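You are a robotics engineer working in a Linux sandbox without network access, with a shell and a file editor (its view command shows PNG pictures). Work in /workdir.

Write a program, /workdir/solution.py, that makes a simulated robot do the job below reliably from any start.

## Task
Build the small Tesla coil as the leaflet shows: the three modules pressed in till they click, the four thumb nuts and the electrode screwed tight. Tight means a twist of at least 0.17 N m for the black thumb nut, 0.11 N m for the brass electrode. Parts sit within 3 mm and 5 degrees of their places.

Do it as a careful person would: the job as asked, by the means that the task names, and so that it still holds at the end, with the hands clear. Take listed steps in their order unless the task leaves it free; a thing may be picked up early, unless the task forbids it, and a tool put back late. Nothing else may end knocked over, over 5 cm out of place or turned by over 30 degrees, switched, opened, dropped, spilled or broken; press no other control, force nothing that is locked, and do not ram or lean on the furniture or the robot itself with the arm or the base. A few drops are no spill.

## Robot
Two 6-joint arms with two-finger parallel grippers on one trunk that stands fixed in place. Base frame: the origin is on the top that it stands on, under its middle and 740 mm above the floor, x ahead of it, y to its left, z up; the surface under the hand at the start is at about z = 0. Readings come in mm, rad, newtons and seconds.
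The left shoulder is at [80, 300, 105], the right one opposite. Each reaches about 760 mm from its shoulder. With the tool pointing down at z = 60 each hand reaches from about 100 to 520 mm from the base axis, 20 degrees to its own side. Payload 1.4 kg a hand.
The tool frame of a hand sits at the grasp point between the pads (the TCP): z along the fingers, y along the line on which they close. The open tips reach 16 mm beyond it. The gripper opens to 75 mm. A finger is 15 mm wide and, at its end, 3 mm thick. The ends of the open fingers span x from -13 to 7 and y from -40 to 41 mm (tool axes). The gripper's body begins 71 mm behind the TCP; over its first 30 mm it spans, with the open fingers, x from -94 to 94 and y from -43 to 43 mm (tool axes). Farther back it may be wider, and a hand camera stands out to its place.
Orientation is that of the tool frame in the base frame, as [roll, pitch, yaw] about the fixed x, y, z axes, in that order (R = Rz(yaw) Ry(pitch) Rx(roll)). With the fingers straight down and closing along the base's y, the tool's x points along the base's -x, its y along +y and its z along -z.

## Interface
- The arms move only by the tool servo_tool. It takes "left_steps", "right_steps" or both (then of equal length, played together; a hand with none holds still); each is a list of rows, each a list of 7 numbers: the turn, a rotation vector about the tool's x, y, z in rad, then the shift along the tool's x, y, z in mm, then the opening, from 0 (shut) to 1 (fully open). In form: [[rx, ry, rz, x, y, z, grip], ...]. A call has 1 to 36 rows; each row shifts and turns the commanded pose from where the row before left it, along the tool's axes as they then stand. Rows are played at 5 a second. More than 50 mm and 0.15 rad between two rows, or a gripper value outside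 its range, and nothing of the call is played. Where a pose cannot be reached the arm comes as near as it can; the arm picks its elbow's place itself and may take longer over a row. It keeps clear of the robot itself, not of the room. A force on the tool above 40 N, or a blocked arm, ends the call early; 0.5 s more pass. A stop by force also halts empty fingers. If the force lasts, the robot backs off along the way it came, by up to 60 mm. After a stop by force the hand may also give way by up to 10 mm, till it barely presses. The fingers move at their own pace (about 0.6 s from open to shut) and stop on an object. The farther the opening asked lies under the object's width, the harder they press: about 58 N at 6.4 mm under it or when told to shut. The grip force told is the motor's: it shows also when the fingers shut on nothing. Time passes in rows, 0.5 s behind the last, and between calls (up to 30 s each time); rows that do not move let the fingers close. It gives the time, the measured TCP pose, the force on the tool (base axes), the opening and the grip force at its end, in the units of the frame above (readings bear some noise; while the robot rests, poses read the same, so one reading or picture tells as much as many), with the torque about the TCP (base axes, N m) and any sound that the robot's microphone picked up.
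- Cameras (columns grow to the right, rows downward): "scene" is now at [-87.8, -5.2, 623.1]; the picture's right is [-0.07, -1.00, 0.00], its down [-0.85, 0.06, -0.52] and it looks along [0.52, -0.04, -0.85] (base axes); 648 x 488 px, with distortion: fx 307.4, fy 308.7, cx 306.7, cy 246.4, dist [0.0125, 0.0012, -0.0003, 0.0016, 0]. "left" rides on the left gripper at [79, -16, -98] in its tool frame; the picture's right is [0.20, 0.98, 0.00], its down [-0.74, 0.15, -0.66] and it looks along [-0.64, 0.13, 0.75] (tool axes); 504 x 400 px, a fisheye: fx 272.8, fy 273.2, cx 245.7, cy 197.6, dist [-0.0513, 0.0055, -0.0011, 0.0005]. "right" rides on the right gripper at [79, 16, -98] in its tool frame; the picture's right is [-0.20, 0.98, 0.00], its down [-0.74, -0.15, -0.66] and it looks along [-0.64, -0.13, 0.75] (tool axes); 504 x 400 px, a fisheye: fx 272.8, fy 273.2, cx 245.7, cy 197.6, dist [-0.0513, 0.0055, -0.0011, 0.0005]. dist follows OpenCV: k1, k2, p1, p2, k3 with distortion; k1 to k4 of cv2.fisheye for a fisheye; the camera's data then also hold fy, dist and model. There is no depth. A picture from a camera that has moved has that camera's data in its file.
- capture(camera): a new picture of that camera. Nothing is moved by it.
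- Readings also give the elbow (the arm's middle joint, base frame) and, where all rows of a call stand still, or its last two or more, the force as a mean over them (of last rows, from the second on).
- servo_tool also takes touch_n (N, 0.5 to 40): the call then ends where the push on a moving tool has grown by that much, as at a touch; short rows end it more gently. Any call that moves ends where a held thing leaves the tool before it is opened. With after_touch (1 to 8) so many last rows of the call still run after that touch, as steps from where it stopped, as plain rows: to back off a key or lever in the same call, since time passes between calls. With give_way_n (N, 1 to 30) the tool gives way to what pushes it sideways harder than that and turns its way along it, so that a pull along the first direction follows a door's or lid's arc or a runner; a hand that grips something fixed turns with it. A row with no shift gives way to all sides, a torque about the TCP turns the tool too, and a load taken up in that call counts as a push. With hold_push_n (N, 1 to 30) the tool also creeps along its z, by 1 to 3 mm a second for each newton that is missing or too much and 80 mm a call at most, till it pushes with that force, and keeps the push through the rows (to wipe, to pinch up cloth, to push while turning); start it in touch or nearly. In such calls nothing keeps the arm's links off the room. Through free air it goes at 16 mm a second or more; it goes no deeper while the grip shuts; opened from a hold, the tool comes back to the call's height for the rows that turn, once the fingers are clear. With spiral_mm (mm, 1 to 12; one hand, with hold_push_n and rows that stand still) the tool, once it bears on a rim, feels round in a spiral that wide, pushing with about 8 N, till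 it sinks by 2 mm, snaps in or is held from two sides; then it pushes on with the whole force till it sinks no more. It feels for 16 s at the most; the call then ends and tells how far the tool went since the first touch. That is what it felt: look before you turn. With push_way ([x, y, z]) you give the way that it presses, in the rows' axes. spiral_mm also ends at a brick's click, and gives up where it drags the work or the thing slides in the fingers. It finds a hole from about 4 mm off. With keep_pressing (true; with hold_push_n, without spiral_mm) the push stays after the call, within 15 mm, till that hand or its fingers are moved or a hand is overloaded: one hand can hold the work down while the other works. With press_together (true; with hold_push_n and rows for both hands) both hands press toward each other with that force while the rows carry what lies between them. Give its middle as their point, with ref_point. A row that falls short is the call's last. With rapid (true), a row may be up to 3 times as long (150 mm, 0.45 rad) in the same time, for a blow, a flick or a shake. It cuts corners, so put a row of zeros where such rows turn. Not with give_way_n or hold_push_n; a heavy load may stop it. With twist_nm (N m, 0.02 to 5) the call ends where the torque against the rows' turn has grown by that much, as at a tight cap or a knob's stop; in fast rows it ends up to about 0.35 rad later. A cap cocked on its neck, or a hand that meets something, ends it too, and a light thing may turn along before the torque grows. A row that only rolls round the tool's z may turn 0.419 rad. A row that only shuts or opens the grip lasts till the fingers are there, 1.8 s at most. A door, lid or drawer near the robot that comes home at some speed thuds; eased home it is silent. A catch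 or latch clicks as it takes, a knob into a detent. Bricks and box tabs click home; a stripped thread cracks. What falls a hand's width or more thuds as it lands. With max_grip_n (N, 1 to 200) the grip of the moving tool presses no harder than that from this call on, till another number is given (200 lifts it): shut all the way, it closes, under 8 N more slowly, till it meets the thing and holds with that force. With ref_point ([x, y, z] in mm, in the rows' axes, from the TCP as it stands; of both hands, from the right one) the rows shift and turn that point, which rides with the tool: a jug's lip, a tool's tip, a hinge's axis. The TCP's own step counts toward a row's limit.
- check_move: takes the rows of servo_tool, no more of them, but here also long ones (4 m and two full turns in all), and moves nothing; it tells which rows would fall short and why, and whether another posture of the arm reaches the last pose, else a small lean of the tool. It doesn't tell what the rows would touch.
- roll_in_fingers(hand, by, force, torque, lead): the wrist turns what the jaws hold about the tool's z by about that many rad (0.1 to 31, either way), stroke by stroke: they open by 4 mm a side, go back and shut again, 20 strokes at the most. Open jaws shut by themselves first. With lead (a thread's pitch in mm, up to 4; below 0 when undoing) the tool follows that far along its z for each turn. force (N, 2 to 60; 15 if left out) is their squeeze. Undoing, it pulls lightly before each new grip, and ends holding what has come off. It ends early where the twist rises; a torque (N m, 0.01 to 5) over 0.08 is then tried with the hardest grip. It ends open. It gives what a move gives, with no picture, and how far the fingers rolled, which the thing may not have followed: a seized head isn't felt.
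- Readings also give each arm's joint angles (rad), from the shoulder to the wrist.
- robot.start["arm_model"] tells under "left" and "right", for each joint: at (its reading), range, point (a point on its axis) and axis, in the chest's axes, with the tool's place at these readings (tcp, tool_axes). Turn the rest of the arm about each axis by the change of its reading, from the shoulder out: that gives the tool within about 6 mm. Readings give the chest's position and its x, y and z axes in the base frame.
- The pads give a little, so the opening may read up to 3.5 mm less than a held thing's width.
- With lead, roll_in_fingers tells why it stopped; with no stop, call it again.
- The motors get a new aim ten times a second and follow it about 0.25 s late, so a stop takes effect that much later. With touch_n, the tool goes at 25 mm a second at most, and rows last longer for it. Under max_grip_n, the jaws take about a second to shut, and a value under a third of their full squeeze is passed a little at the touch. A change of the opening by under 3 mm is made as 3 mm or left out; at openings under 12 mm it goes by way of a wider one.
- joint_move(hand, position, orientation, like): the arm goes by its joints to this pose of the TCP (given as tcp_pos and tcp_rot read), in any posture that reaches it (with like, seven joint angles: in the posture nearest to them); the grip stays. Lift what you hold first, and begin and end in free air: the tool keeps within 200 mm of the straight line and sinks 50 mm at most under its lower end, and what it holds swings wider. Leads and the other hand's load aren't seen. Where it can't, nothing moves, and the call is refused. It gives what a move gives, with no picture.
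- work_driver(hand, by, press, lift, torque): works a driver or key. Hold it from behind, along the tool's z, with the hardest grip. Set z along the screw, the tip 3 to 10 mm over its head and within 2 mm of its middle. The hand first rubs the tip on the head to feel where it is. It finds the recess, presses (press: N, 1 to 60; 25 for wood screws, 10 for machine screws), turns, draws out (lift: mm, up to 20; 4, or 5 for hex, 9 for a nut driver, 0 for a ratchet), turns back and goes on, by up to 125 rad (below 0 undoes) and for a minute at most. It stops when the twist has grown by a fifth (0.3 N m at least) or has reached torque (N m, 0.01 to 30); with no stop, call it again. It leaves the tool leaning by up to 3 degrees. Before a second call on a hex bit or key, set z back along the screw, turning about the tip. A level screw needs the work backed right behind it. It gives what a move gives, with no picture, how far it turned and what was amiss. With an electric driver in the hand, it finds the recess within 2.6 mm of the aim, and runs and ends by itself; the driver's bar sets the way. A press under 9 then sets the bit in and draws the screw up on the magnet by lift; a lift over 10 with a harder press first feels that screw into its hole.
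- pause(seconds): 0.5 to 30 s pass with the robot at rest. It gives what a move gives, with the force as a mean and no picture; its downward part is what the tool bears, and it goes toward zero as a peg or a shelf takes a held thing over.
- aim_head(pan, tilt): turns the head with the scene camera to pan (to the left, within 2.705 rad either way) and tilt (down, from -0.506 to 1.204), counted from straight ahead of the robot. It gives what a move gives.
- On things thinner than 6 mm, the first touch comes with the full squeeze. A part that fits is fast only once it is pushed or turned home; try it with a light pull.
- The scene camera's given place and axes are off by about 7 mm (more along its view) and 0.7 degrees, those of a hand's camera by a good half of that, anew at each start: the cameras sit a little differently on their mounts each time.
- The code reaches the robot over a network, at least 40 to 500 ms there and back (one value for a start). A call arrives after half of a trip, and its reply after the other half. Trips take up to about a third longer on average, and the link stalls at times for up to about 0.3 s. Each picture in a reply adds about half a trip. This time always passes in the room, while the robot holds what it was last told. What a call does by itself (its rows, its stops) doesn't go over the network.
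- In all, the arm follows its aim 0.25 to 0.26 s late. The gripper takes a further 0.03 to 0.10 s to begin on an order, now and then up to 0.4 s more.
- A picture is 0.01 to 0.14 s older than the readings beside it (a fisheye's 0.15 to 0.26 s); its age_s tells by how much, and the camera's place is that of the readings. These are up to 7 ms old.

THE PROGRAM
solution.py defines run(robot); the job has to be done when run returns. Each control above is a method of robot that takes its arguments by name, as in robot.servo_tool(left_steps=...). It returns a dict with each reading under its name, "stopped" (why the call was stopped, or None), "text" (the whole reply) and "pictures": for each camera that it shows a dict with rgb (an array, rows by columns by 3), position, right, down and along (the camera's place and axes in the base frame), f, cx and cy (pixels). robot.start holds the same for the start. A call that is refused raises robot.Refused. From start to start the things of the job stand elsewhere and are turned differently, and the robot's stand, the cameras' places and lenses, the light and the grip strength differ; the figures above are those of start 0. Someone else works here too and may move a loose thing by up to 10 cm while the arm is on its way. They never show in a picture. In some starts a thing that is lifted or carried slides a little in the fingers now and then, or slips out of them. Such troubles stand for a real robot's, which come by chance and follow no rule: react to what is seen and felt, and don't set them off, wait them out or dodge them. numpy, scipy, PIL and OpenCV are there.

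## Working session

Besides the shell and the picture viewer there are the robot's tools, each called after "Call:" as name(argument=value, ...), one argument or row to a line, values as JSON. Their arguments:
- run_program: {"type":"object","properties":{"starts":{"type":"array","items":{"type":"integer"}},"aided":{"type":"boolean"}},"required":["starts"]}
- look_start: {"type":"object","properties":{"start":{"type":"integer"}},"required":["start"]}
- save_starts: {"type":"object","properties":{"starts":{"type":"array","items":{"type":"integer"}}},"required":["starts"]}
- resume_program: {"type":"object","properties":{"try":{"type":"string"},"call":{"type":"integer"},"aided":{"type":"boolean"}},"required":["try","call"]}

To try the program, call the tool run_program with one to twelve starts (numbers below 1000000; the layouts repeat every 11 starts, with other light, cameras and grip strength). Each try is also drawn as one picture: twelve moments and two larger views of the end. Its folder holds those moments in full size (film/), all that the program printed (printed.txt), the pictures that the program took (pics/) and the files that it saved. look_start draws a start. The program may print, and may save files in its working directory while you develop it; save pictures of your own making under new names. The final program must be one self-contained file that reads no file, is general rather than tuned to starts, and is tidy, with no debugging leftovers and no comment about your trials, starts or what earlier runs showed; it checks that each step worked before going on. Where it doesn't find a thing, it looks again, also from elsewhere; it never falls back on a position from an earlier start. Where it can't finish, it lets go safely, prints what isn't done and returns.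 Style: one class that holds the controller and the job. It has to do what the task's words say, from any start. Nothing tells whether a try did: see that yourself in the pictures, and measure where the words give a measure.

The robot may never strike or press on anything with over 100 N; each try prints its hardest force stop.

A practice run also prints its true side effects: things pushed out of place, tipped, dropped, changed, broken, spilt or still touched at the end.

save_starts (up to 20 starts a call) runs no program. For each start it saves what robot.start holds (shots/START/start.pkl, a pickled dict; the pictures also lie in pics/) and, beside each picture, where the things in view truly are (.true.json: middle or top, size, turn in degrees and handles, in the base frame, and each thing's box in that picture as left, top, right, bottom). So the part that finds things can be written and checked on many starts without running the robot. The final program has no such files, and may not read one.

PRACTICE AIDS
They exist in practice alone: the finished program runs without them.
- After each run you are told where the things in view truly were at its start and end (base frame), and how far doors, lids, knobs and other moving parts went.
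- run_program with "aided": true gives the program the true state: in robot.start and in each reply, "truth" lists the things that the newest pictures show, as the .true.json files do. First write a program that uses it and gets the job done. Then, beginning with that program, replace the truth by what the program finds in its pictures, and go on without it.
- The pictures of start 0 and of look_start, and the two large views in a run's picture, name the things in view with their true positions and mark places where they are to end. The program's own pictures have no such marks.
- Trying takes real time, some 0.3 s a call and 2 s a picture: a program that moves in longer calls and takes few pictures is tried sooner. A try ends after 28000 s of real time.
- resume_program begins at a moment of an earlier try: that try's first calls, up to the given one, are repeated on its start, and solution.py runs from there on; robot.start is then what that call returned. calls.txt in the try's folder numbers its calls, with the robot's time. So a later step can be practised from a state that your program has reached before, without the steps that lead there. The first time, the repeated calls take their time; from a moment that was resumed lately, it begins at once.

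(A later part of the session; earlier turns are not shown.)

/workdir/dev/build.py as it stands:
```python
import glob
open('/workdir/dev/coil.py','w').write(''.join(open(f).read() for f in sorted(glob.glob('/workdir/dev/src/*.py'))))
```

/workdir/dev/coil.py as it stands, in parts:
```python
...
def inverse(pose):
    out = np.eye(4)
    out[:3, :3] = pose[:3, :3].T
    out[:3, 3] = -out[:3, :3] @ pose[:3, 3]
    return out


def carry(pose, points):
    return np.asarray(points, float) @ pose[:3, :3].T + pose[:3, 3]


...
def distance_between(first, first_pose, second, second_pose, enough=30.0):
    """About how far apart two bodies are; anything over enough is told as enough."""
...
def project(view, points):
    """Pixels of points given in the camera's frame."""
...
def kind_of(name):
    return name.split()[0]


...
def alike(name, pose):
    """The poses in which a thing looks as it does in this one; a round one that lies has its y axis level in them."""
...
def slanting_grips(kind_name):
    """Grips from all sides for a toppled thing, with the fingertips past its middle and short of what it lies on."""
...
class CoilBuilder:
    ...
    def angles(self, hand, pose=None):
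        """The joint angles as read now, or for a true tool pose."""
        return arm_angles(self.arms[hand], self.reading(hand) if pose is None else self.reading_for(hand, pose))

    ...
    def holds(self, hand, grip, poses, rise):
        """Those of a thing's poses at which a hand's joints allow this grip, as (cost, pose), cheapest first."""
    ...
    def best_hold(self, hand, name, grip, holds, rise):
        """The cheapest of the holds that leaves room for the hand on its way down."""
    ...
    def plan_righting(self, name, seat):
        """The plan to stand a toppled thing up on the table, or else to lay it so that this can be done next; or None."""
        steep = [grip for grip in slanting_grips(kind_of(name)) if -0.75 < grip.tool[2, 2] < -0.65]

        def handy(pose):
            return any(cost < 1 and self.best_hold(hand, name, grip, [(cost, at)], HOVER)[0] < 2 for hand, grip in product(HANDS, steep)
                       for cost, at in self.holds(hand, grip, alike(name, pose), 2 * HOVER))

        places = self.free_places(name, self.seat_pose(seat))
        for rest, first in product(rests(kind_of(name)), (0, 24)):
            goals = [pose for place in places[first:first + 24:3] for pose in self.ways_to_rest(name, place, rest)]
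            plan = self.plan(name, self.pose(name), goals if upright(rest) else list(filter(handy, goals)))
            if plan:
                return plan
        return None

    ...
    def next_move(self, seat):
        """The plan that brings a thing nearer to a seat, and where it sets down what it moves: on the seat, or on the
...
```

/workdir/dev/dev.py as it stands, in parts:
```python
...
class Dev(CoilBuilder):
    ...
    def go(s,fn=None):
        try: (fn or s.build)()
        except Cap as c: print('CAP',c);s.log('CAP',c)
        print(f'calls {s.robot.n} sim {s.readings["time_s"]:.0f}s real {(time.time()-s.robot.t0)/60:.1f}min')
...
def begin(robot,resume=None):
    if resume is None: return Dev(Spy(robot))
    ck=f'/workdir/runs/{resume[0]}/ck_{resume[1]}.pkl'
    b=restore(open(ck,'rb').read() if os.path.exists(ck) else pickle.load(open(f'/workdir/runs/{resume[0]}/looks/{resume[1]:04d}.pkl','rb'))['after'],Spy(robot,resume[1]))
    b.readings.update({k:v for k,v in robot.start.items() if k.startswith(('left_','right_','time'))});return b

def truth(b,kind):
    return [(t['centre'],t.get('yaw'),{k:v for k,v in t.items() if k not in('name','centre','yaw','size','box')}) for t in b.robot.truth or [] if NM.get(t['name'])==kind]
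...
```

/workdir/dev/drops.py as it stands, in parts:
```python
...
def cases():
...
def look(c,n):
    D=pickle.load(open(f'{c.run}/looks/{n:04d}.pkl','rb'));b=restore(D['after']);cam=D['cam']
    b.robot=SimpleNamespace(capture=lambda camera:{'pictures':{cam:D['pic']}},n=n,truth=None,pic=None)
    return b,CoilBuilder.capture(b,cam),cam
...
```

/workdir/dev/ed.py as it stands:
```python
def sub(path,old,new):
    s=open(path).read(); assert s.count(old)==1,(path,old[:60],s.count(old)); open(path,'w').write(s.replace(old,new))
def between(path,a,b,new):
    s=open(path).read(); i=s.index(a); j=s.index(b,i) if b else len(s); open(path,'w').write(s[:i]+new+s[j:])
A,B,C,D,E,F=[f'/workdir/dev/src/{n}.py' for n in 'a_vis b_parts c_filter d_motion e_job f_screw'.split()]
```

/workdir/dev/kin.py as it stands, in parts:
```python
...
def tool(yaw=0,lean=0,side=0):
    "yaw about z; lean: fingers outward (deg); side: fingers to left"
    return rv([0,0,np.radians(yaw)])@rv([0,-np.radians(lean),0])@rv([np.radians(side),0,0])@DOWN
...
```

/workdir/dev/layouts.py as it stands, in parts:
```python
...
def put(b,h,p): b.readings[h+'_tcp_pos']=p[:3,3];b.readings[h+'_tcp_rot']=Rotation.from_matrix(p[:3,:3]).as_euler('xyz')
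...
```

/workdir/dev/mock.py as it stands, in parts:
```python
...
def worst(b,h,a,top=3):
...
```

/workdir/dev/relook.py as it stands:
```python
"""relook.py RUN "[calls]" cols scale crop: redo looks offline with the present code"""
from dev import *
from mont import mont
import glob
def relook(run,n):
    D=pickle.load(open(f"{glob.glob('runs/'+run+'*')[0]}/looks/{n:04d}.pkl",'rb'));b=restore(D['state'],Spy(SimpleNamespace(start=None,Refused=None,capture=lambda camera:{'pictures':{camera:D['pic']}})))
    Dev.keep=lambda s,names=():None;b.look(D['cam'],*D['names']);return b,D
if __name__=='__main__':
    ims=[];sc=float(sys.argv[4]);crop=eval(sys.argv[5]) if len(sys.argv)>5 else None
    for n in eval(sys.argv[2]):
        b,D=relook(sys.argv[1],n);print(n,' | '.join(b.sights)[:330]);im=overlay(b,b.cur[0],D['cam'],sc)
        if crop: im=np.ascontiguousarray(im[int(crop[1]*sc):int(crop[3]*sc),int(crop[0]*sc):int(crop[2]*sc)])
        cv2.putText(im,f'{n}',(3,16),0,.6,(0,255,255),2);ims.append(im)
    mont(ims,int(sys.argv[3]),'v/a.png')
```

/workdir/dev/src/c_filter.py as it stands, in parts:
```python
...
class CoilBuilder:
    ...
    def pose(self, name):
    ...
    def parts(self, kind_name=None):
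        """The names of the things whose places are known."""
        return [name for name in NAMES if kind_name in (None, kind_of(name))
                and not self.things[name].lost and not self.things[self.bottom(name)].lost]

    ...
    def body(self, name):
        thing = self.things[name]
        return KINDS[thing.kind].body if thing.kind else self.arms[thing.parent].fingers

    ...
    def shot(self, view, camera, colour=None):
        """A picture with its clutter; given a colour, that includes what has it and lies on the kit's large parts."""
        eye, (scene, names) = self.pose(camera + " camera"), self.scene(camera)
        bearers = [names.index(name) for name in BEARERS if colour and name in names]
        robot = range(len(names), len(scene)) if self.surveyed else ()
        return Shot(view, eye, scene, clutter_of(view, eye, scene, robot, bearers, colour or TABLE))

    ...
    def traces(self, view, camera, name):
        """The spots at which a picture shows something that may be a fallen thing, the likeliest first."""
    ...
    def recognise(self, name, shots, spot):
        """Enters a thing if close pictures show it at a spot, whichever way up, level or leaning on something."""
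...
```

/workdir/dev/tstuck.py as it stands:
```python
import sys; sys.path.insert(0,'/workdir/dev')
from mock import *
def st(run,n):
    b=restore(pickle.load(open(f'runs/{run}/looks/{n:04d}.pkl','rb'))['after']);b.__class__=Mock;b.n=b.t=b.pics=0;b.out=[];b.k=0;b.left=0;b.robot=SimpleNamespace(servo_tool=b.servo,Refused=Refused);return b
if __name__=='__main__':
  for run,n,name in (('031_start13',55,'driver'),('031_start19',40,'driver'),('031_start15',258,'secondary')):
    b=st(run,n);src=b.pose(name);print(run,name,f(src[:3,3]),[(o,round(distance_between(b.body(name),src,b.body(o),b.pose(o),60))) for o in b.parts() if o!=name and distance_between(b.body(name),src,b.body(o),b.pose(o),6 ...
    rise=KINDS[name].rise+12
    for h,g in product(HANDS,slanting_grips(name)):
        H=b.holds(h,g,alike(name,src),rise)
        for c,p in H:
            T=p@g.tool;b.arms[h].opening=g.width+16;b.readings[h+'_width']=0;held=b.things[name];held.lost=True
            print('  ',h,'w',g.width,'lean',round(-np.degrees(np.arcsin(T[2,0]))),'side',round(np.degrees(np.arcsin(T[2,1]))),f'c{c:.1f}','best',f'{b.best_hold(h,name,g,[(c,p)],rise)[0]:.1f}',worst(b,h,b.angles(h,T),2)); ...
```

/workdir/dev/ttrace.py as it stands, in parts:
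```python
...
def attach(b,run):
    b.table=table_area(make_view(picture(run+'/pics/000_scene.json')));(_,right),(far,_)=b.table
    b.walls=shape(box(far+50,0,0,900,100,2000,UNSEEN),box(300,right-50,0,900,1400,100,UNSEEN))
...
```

```bash
cd /workdir; cat > dev/tstuck2.py <<'EOF'
from tstuck import *
from ttrace import attach
for run,n,name in (('031_start13',55,'driver'),('031_start19',40,'driver'),('031_start15',258,'secondary')):
    b=st(run,n);attach(b,'/workdir/runs/'+run);seat=[s for s in SEATS if s.kind==name][0];t=time.time()
    try:
        p,g=b.next_move(seat);print(run,name,'->',p.name,p.hand,f'{p.cost:.1f}',f(p.put[:3,3]),f(p.put[2,:3]),g.parent,f'{time.time()-t:.0f}s')
    except RuntimeError as e: print(run,e,f'{time.time()-t:.0f}s')
EOF
cat > dev/trec.py <<'EOF'
from drops import *
for i,c in enumerate(cases()):
    if i not in eval(sys.argv[1]) or not c.close: continue
    b,v,cam=look(c,c.n);t0=time.time();T=np.array(c.truth[0][0]);S=b.traces(v,cam,c.name)[:3];shots=[]
    k=int(np.argmin([np.linalg.norm(s-T) for s in S])) if S else None
    if k is None or np.linalg.norm(S[k]-T)>40: print(i,c.name,'NO TRACE',len(S));continue
    for n in c.close:
        b,v,cam=look(c,n);shots.append(b.shot(v,cam,KINDS[kind_of(c.name)].colour))
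    b.things[c.name].lost=True;b.recognise(c.name,shots,S[k]);p=b.pose(c.name)
    print(i,c.name,'trace',k,'of',len(S),'tilt',c.truth[0][2]['tilt'],f'{time.time()-t0:.0f}s','LOST' if b.things[c.name].lost else (round(np.degrees(np.arccos(p[2,2]))),f(carry(p,b.body(c.name).middle)-T,0)),flush=True)
EOF
export OMP_NUM_THREADS=1 OPENBLAS_NUM_THREADS=1; (timeout 280 python3 dev/tstuck2.py > /tmp/s0 2>&1; timeout 250 python3 dev/trec.py "range(1,60,3)" >> /tmp/s0 2>&1) & timeout 400 python3 dev/trec.py "[k for k in range(60) if k%3!=1]" > /tmp/s1 2>&1; wait; cat /tmp/s0 /tmp/s1
```

```text
031_start13 no hand can take a driver to its place 9s
031_start19 driver -> tank right 1.2 [380.0 -90.0 0.0] [0.0 0.0 1.0] None 14s
031_start15 secondary -> driver right 1.6 [290.0 -360.0 0.0] [0.0 0.0 1.0] None 3s
1 bridge trace 0 of 1 tilt 90 40s (90, '[-10 -2 0]')
4 nut 2 trace 0 of 3 tilt 0 6s (1, '[-4 -6 -1]')
7 tank trace 0 of 3 tilt 163 14s (166, '[5 -8 -3]')
10 insulator 2 trace 0 of 2 tilt 83 6s (82, '[-2 -10 0]')
13 secondary NO TRACE 3
16 bridge trace 0 of 1 tilt 90 35s (90, '[-0 0 0]')
22 bridge trace 0 of 1 tilt 84 39s (86, '[-1 6 -0]')
0 tank trace 0 of 2 tilt 90 17s (90, '[-5 -8 0]')
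2 insulator 2 trace 0 of 3 tilt 90 6s (90, '[-5 -7 1]')
5 secondary NO TRACE 3
6 driver trace 0 of 2 tilt 90 16s (90, '[3 -8 0]')
8 bridge trace 0 of 1 tilt 90 38s (90, '[3 -7 0]')
9 nut 1 trace 0 of 1 tilt 0 6s (0, '[2 -6 -0]')
12 nut 2 trace 0 of 2 tilt 0 6s (0, '[1 -7 -0]')
14 driver trace 0 of 1 tilt 180 16s (180, '[2 1 -2]')
15 tank trace 0 of 3 tilt 90 14s (90, '[-1 1 0]')
18 insulator 2 trace 1 of 3 tilt 90 5s (90, '[2 5 1]')
20 nut 2 trace 2 of 3 tilt 0 3s (0, '[4 0 -0]')
21 secondary trace 1 of 3 tilt 90 7s (90, '[5 6 -0]')
```

```bash
cd /workdir; cat > /tmp/t.py <<'EOF'
import sys; sys.path.insert(0,'/workdir/dev')
from drops import *
ims=[]
for i,c in enumerate(cases()):
    if i in (5,13):
        b,v,cam=look(c,c.n);T=np.array(c.truth[0][0]);print(i,c.run,c.n,c.truth[0],'lost at',b.pose(c.name)[:3,3],b.things[c.name].lost,[f(s,0) for s in b.traces(v,cam,c.name)])
        im=(255*np.clip(v.rgb/255,0,1)**.7).astype(np.uint8)[...,::-1].copy()
        for s in b.traces(v,cam,c.name): cv2.circle(im,tuple(map(int,project(v,carry(inverse(b.pose(cam+' camera')),s)))),6,(0,0,255),1)
        cv2.circle(im,tuple(map(int,project(v,carry(inverse(b.pose(cam+' camera')),T)))),8,(0,255,255),1);ims.append(im)
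cv2.imwrite('/workdir/v/a.png',np.hstack(ims))
EOF
python3 /tmp/t.py
```

```text
5 /workdir/runs/029_start10 125 ([373.0, -186.0, 72.0], -81.0, {'tilt': 0, 'foot_top_z': [0.0, 144.0]}) lost at [ 371.4 -241.2   87.6] True ['[371 -200 19]', '[401 -213 19]', '[341 -187 19]']
13 /workdir/runs/029_start6 143 ([368.0, -225.0, 72.0], -89.0, {'tilt': 0, 'foot_top_z': [0.0, 144.0]}) lost at [ 384.1 -210.9   87.5] True ['[376 -243 19]', '[406 -256 19]', '[346 -230 19]']
```

View /workdir/v/a.png

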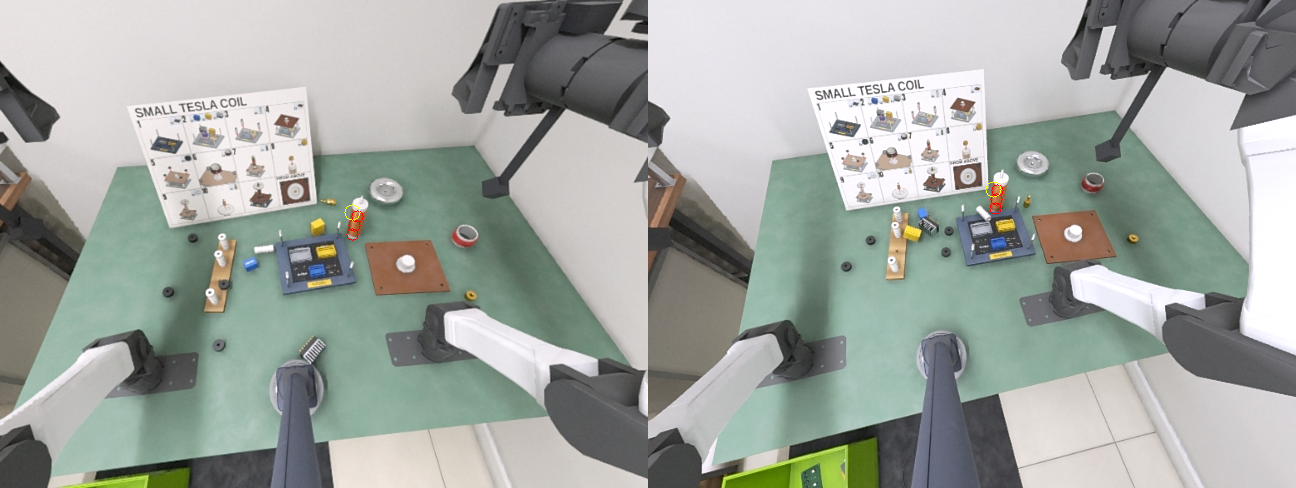

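```bash
cd /workdir; sed -i 's/np.linalg.norm(s-T) for s in S/np.linalg.norm((s-T)[:2]) for s in S/; s/np.linalg.norm(S\[k\]-T)>40/np.linalg.norm((S[k]-T)[:2])>40/' dev/trec.py; python3 dev/trec.py "[5,13]"; cat > /tmp/t.py <<'EOF'
import sys; sys.path.insert(0,'/workdir/dev')
from tstuck import *
from ttrace import attach
run,n,name='031_start13',55,'driver'
b=st(run,n);attach(b,'/workdir/runs/'+run);src=b.pose(name);print(f(src[:3,3]),src[2,:3],[(o,round(distance_between(b.body(name),src,b.body(o),b.pose(o),60))) for o in b.parts() if o!=name and distance_between(b.body(name),src,b.body(o),b.pose(o),60)<60])
rise=KINDS[name].rise+12
for h,g in product(HANDS,slanting_grips(name)):
    for c,p in b.holds(h,g,alike(name,src),rise):
        T=p@g.tool;b.arms[h].opening=g.width+16;b.readings[h+'_width']=0;held=b.things[name];held.lost=True
        print('  ',h,'w',g.width,'lean',round(-np.degrees(np.arcsin(T[2,0]))),'side',round(np.degrees(np.arcsin(T[2,1]))),f'c{c:.1f}','best',f'{b.best_hold(h,name,g,[(c,p)],rise)[0]:.1f}',worst(b,h,b.angles(h,T),2));held.lost=False
EOF
python3 /tmp/t.py
```

```text
5 secondary trace 0 of 3 tilt 0 6s (0, '[-10 -10 0]')
13 secondary trace 0 of 3 tilt 0 7s (0, '[-3 -11 0]')
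[352.5 118.3 30.8] [ 0.1  0.2 -1. ] [('rack', -3), ('insulator 2', 47), ('insulator 3', 23), ('insulator 4', 8), ('nut 3', 41)]
   left w 20 lean -6 side 9 c0.2 best 1.0 0.6:fingers/rack 4.2:fingers/table
   left w 20 lean 11 side 9 c0.1 best 1.1 0.5:fingers/rack 2.5:fingers/insulator 4
   left w 20 lean 29 side 9 c0.2 best inf -4.7:fingers/insulator 4 2.9:fingers/rack
   left w 20 lean 38 side 9 c0.2 best inf -7.4:fingers/insulator 4 1.2:fingers/insulator 3
   left w 30 lean -45 side -6 c0.7 best inf -7.7:bulk/base -7.3:wrist/base
   left w 30 lean -9 side 6 c0.4 best inf -8.4:fingers/insulator 4 0.2:wrist/leaflet
   left w 30 lean -27 side -6 c0.6 best 1.6 -2.0:fingers/rack 0.3:fingers/insulator 3
   left w 30 lean 9 side 6 c0.3 best inf -7.9:fingers/insulator 4 1.1:fingers/rack
   left w 30 lean -9 side -6 c0.5 best 1.5 -1.9:fingers/rack 1.2:fingers/insulator 3
   left w 30 lean 27 side 6 c0.5 best inf -3.2:fingers/insulator 4 -0.9:bulk/base
   left w 30 lean 9 side -6 c0.8 best 1.7 0.0:fingers/rack 3.8:fingers/insulator 3
   left w 30 lean 45 side 6 c0.6 best inf 0.1:bulk/base 2.4:fingers/insulator 3
   right w 20 lean -42 side 9 c0.7 best inf -32.9:wrist/obulk -28.7:fore/obulk
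   right w 20 lean -24 side 9 c0.6 best inf -61.1:wrist/obulk -45.1:bulk/obulk
   right w 20 lean -6 side 9 c0.5 best 1.3 -61.0:wrist/obulk -50.7:bulk/obulk
   right w 20 lean 24 side -9 c0.5 best inf -60.3:wrist/obulk -50.5:wrist/owrist
   right w 20 lean 11 side 9 c1.0 best 2.0 -61.5:wrist/owrist -50.5:wrist/obulk
   right w 20 lean 42 side -9 c0.6 best 1.8 -61.9:wrist/obulk -54.6:bulk/obulk
   right w 30 lean 27 side 6 c0.2 best inf -48.9:wrist/obulk -48.2:wrist/owrist
   right w 30 lean 45 side 6 c0.2 best inf -19.1:fingers/left fingers -15.7:fingers/obulk
```

```bash
cd /workdir; cat > /tmp/e1.py <<'EOF'
import sys; sys.path.insert(0,'/workdir/dev')
from ed import *
between(E,'        steep = [grip for grip in slanting_grips','            return any(cost < 1 and','''        def handy(pose):
            slant = 0.7 if pose[2, 2] < -0.5 else -0.7
            steep = [grip for grip in slanting_grips(kind_of(name)) if abs(grip.tool[2, 2] - slant) < 0.05]
''')
sub(E,'''next; or None."""
        def handy''','''next; or None."""

        def handy''')
EOF
python3 /tmp/e1.py; python3 dev/build.py; python3 dev/tstuck2.py; grep -n "def plan_righting" -A 20 dev/coil.py; python3 -m pyflakes dev/coil.py; awk 'length>140' dev/coil.py | wc -l
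```

```text
031_start13 driver -> driver left 1.3 [140.0 -30.0 26.0] [0.0 -0.0 -1.0] None 19s
031_start19 driver -> tank right 1.2 [380.0 -90.0 0.0] [0.0 0.0 1.0] None 26s
031_start15 secondary -> driver right 1.6 [290.0 -360.0 0.0] [0.0 0.0 1.0] None 3s
1621:    def plan_righting(self, name, seat):
1622-        """The plan to stand a toppled thing up on the table, or else to lay it so that this can be done next; or None."""
1623-
1624-        def handy(pose):
1625-            slant = 0.7 if pose[2, 2] < -0.5 else -0.7
1626-            steep = [grip for grip in slanting_grips(kind_of(name)) if abs(grip.tool[2, 2] - slant) < 0.05]
1627-            return any(cost < 1 and self.best_hold(hand, name, grip, [(cost, at)], HOVER)[0] < 2 for hand, grip in product(HANDS, steep)
1628-                       for cost, at in self.holds(hand, grip, alike(name, pose), 2 * HOVER))
1629-
1630-        places = self.free_places(name, self.seat_pose(seat))
1631-        for rest, first in product(rests(kind_of(name)), (0, 24)):
1632-            goals = [pose for place in places[first:first + 24:3] for pose in self.ways_to_rest(name, place, rest)]
1633-            plan = self.plan(name, self.pose(name), goals if upright(rest) else list(filter(handy, goals)))
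1634-            if plan:
1635-                return plan
1636-        return None
1637-
1638-    def plan_clearing(self, name, seat):
1639-        """The plan to move one of a thing's neighbours on the table out of the hand's way, or None."""
1640-        pose = self.pose(name)
1641-        gaps = {other: distance_between(self.body(name), pose, self.body(other), self.pose(other), 45) for other in self.parts()
0
python3.13: No module named pyflakes
```

```bash
cd /workdir; for d in runs/0[23]*; do echo -n "$d: "; tail -n 2 $d/printed.txt 2>/dev/null | tr '\n' ' ' | cut -c1-120; echo; done | tail -32; head -5 runs/030*/calls.txt | head -20; cat > solution.py <<'EOF'
import sys; sys.path.insert(0,'/workdir/dev')
from dev import *
def run(robot): begin(robot).go()
EOF
cp -r dev/src dev/src_old6
```

```text
runs/028_start2: CAP cap calls 743 sim 1466s real 62.0min 

runs/028_start3: #105 Not done: bridge not in place, insulator not in place, insulator not in place, insulator not in place, insulator no

runs/028_start4: CAP setbacks calls 726 sim 1814s real 58.4min 

runs/028_start5: CAP cap calls 710 sim 1459s real 62.0min 

runs/029_start10: DROP secondary [371 -241 88] [([373.0, -186.0, 72.0], 0)] calls 129 sim 359s real 8.3min 

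runs/029_start6: DROP secondary [384 -211 87] [([368.0, -225.0, 72.0], 0)] calls 147 sim 359s real 9.0min 

runs/029_start8: DROP secondary [405 -217 87] [([420.0, -249.0, 19.0], 90)] calls 134 sim 367s real 8.6min 

runs/029_start9:                             ^^^^^^^^^ AttributeError: 'NoneType' object has no attribute 'name' 

runs/030_start12: #670 The coil is built. calls 670 sim 1346s real 55.7min 

runs/030_start17: #616 The coil is built. calls 616 sim 1473s real 59.0min 

runs/030_start20: #625 The coil is built. calls 625 sim 1308s real 52.9min 

runs/030_start22: #573 The coil is built. calls 573 sim 1364s real 54.8min 

runs/031_start13: #338 The coil is built. calls 338 sim 726s real 24.0min 

runs/031_start15: #264 The coil is built. calls 264 sim 589s real 20.6min 

runs/031_start18: #637 The coil is built. calls 637 sim 1705s real 49.6min 

runs/031_start19: #343 The coil is built. calls 343 sim 885s real 30.1min 

==> runs/030_start12/calls.txt <==
1 3.9 s servo_tool
2 4.0 s capture
3 26.5 s servo_tool
4 26.5 s capture
5 30.3 s servo_tool

==> runs/030_start17/calls.txt <==
1 4.0 s servo_tool
2 4.4 s capture
3 27.2 s servo_tool
4 27.6 s capture
5 31.6 s servo_tool

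==> runs/030_start20/calls.txt <==
1 3.9 s servo_tool
2 3.9 s capture
3 25.3 s servo_tool
4 25.3 s capture
5 29.3 s servo_tool
```

Call:
run_program(
  starts=[24,25,26,29],
)

```text
start 24: the program ran to its end; ended at 1367 s after 583 calls; force stops 0; side effects: none; picture: runs/032_start24/film.png
truly, at the start (base frame, mm): coil base middle [299.0, -69.0, 41.0], turned -103.0 degrees; white insulator middle [215.0, 145.0, 34.0], turned -84.0 degrees; white insulator middle [264.0, 150.0, 34.0], turned -84.0 degrees; white insulator middle [314.0, 155.0, 34.0], turned -84.0 degrees; white insulator middle [364.0, 160.0, 34.0], turned -84.0 degrees; brown deck plate middle [221.0, -293.0, 16.0], turned -85.0 degrees; red primary coil middle [297.0, -443.0, 17.0], turned -106.0 degrees; slim secondary coil middle [464.0, -183.0, 72.0], turned -60.0 degrees; small toroid middle [417.0, -325.0, 14.0], turned -68.0 degrees; finned bridge module middle [136.0, 82.0, 17.0], turned -104.0 degrees; yellow tank capacitor middle [216.0, 80.0, 17.0], turned -69.0 degrees; blue driver module middle [346.0, 85.0, 13.0], turned -94.0 degrees; black thumb nut middle [392.0, 279.0, 7.0], turned 172.0 degrees; black thumb nut middle [371.0, 214.0, 7.0], turned 168.0 degrees; black thumb nut middle [153.0, 200.0, 7.0], turned 150.0 degrees; black thumb nut middle [277.0, 219.0, 7.0], turned -177.0 degrees
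truly, at the end (base frame, mm): coil base middle [299.0, -68.0, 41.0], turned -103.0 degrees; white insulator middle [226.0, -127.0, 38.0], turned -114.0 degrees; white insulator middle [258.0, 17.0, 38.0], turned -106.0 degrees; white insulator middle [341.0, -153.0, 38.0], turned -102.0 degrees; white insulator middle [372.0, -9.0, 38.0], turned -88.0 degrees; brown deck plate middle [300.0, -68.0, 77.0], turned -103.0 degrees; red primary coil middle [300.0, -68.0, 84.0], turned -47.0 degrees; slim secondary coil middle [300.0, -67.0, 145.0], turned -28.0 degrees; small toroid middle [300.0, -67.0, 206.0], turned -22.0 degrees; finned bridge module middle [322.0, -41.0, 35.0], turned -102.0 degrees; yellow tank capacitor middle [307.0, -105.0, 35.0], turned -103.0 degrees; blue driver module middle [266.0, -61.0, 31.0], turned -103.0 degrees; black thumb nut middle [258.0, 17.0, 73.0], turned 88.0 degrees; black thumb nut middle [341.0, -154.0, 73.0], turned 99.0 degrees; black thumb nut middle [225.0, -128.0, 73.0], turned -177.0 degrees; black thumb nut middle [373.0, -9.0, 73.0], turned 127.0 degrees
#375 Setback: the nut 3 has been moved.
#583 The coil is built.
calls 583 sim 1366s real 51.2min

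start 25: the program ran to its end; ended at 1662 s after 609 calls; force stops 0; side effects: none; picture: runs/032_start25/film.png
truly, at the start (base frame, mm): coil base middle [309.0, -176.0, 41.0], turned -86.0 degrees; white insulator middle [129.0, 58.0, 34.0], turned -95.0 degrees; white insulator middle [179.0, 54.0, 34.0], turned -95.0 degrees; white insulator middle [229.0, 49.0, 34.0], turned -95.0 degrees; white insulator middle [279.0, 45.0, 34.0], turned -95.0 degrees; brown deck plate middle [226.0, -389.0, 16.0], turned -81.0 degrees; red primary coil middle [272.0, -572.0, 17.0], turned -92.0 degrees; slim secondary coil middle [393.0, -325.0, 72.0], turned -97.0 degrees; brass collar middle [131.0, -540.0, 6.0], turned -105.0 degrees; small toroid middle [509.0, -378.0, 14.0], turned -98.0 degrees; finned bridge module middle [119.0, -97.0, 17.0], turned -67.0 degrees; yellow tank capacitor middle [187.0, -16.0, 17.0], turned -90.0 degrees; blue driver module middle [294.0, -36.0, 13.0], turned -56.0 degrees; black thumb nut middle [374.0, 160.0, 7.0], turned 147.0 degrees; black thumb nut middle [337.0, 52.0, 7.0], turned -173.0 degrees; black thumb nut middle [313.0, 137.0, 7.0], turned 148.0 degrees
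truly, at the end (base frame, mm): coil base middle [310.0, -177.0, 41.0], turned -86.0 degrees; white insulator middle [245.0, -107.0, 38.0], turned -133.0 degrees; white insulator middle [256.0, -254.0, 38.0], turned -156.0 degrees; white insulator middle [363.0, -98.0, 38.0], turned -127.0 degrees; white insulator middle [375.0, -246.0, 38.0], turned -71.0 degrees; brown deck plate middle [309.0, -177.0, 77.0], turned -86.0 degrees; red primary coil middle [309.0, -178.0, 84.0], turned -5.0 degrees; slim secondary coil middle [309.0, -178.0, 145.0], turned -67.0 degrees; small toroid middle [308.0, -178.0, 206.0], turned -87.0 degrees; finned bridge module middle [324.0, -144.0, 35.0], turned -86.0 degrees; yellow tank capacitor middle [328.0, -209.0, 35.0], turned -86.0 degrees; blue driver module middle [276.0, -179.0, 31.0], turned -86.0 degrees; black thumb nut middle [246.0, -107.0, 73.0], turned 75.0 degrees; black thumb nut middle [363.0, -98.0, 73.0], turned 93.0 degrees; black thumb nut middle [257.0, -255.0, 73.0], turned -115.0 degrees; brass electrode middle [309.0, -178.0, 229.0], turned -116.0 degrees
#609 The coil is built.
calls 609 sim 1661s real 63.0min

start 26: the program ran to its end; ended at 247 s after 119 calls; force stops 0; side effects: none; picture: runs/032_start26/film.png
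truly, at the start (base frame, mm): coil base middle [278.0, -162.0, 41.0], turned -83.0 degrees; white insulator middle [179.0, 67.0, 34.0], turned -85.0 degrees; white insulator middle [229.0, 71.0, 34.0], turned -85.0 degrees; white insulator middle [279.0, 75.0, 34.0], turned -85.0 degrees; white insulator middle [329.0, 80.0, 34.0], turned -85.0 degrees; brown deck plate middle [222.0, -375.0, 16.0], turned -84.0 degrees; red primary coil middle [289.0, -544.0, 17.0], turned -122.0 degrees; slim secondary coil middle [408.0, -209.0, 72.0], turned -97.0 degrees; brass collar middle [213.0, -517.0, 6.0], turned -88.0 degrees; small toroid middle [474.0, -383.0, 14.0], turned -114.0 degrees; finned bridge module middle [139.0, -45.0, 17.0], turned -67.0 degrees; yellow tank capacitor middle [262.0, 6.0, 17.0], turned -85.0 degrees; blue driver module middle [401.0, -129.0, 13.0], turned -54.0 degrees; black thumb nut middle [402.0, 77.0, 7.0], turned -151.0 degrees; black thumb nut middle [251.0, 176.0, 7.0], turned -178.0 degrees; black thumb nut middle [358.0, 158.0, 7.0], turned 165.0 degrees
truly, at the end (base frame, mm): coil base middle [278.0, -162.0, 41.0], turned -83.0 degrees; white insulator middle [179.0, 67.0, 34.0], turned -85.0 degrees; white insulator middle [229.0, 71.0, 34.0], turned -85.0 degrees; white insulator middle [279.0, 75.0, 34.0], turned -85.0 degrees; white insulator middle [329.0, 80.0, 34.0], turned -85.0 degrees; brown deck plate middle [222.0, -375.0, 16.0], turned -84.0 degrees; red primary coil middle [289.0, -544.0, 17.0], turned -122.0 degrees; slim secondary coil middle [408.0, -209.0, 72.0], turned -97.0 degrees; brass collar middle [213.0, -517.0, 6.0], turned -88.0 degrees; small toroid middle [474.0, -383.0, 14.0], turned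 -114.0 degrees; finned bridge module middle [139.0, -45.0, 17.0], turned -67.0 degrees; yellow tank capacitor middle [262.0, 6.0, 17.0], turned -85.0 degrees; blue driver module middle [244.0, -167.0, 34.0], turned -82.0 degrees; black thumb nut middle [402.0, 77.0, 7.0], turned -151.0 degrees; black thumb nut middle [251.0, 176.0, 7.0], turned -178.0 degrees; black thumb nut middle [358.0, 158.0, 7.0], turned 165.0 degrees
#46 Setback: the driver slipped out of the fingers.
#57 Setback: the fingers missed the driver.
#70 Setback: the fingers missed the driver.
#82 Setback: the fingers missed the driver.
#94 Setback: the fingers missed the driver.
#106 Setback: the fingers missed the driver.
#117 Setback: the fingers missed the driver.
#119 Not done: driver not in place, tank not in place, bridge not in place, insulator not in place, insulator not in place, insulator not in place, insulator not in place, deck not in place, nut not in place, nut not in place, nut not in place, nut not in place, primary not in place, secondary not in place, collar not in place, toroid not in place, electrode not in place.
calls 119 sim 247s real 7.2min

start 29: the program ran to its end; ended at 1362 s after 572 calls; force stops 0; side effects: none; picture: runs/032_start29/film.png
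truly, at the start (base frame, mm): coil base middle [267.0, 125.0, 41.0], turned -100.0 degrees; white insulator middle [232.0, 368.0, 34.0], turned -91.0 degrees; white insulator middle [282.0, 367.0, 34.0], turned -91.0 degrees; white insulator middle [332.0, 366.0, 34.0], turned -91.0 degrees; brown deck plate middle [201.0, -96.0, 16.0], turned -83.0 degrees; red primary coil middle [395.0, -256.0, 17.0], turned -91.0 degrees; slim secondary coil middle [461.0, 73.0, 72.0], turned -93.0 degrees; brass collar middle [290.0, -224.0, 6.0], turned -111.0 degrees; small toroid middle [431.0, -71.0, 14.0], turned -119.0 degrees; finned bridge module middle [145.0, 245.0, 17.0], turned -93.0 degrees; yellow tank capacitor middle [222.0, 304.0, 17.0], turned -108.0 degrees; blue driver module middle [405.0, 142.0, 13.0], turned -93.0 degrees; black thumb nut middle [401.0, 417.0, 7.0], turned 150.0 degrees; black thumb nut middle [340.0, 439.0, 7.0], turned 159.0 degrees; black thumb nut middle [258.0, 438.0, 7.0], turned -151.0 degrees; black thumb nut middle [177.0, 429.0, 7.0], turned -153.0 degrees
truly, at the end (base frame, mm): coil base middle [267.0, 125.0, 41.0], turned -100.0 degrees; white insulator middle [196.0, 61.0, 38.0], turned 145.0 degrees; white insulator middle [221.0, 207.0, 38.0], turned -133.0 degrees; brown deck plate middle [267.0, 126.0, 77.0], turned -100.0 degrees; red primary coil middle [267.0, 126.0, 84.0], turned -32.0 degrees; slim secondary coil middle [266.0, 126.0, 145.0], turned -110.0 degrees; small toroid middle [267.0, 126.0, 206.0], turned -169.0 degrees; black thumb nut middle [313.0, 42.0, 73.0], turned 72.0 degrees; black thumb nut middle [338.0, 188.0, 73.0], turned 4.0 degrees; black thumb nut middle [196.0, 62.0, 73.0],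 turned 94.0 degrees; black thumb nut middle [222.0, 208.0, 73.0], turned 113.0 degrees; brass electrode middle [266.0, 126.0, 229.0], turned 140.0 degrees; insulator rack middle [257.0, 368.0, 11.0], turned -91.0 degrees; coil leaflet middle [549.0, 329.0, 133.0], turned -85.0 degrees
#302 Setback: the nut 1 has been moved.
#357 Setback: the nut 3 has been moved.
#572 The coil is built.
calls 572 sim 1362s real 51.3min
```

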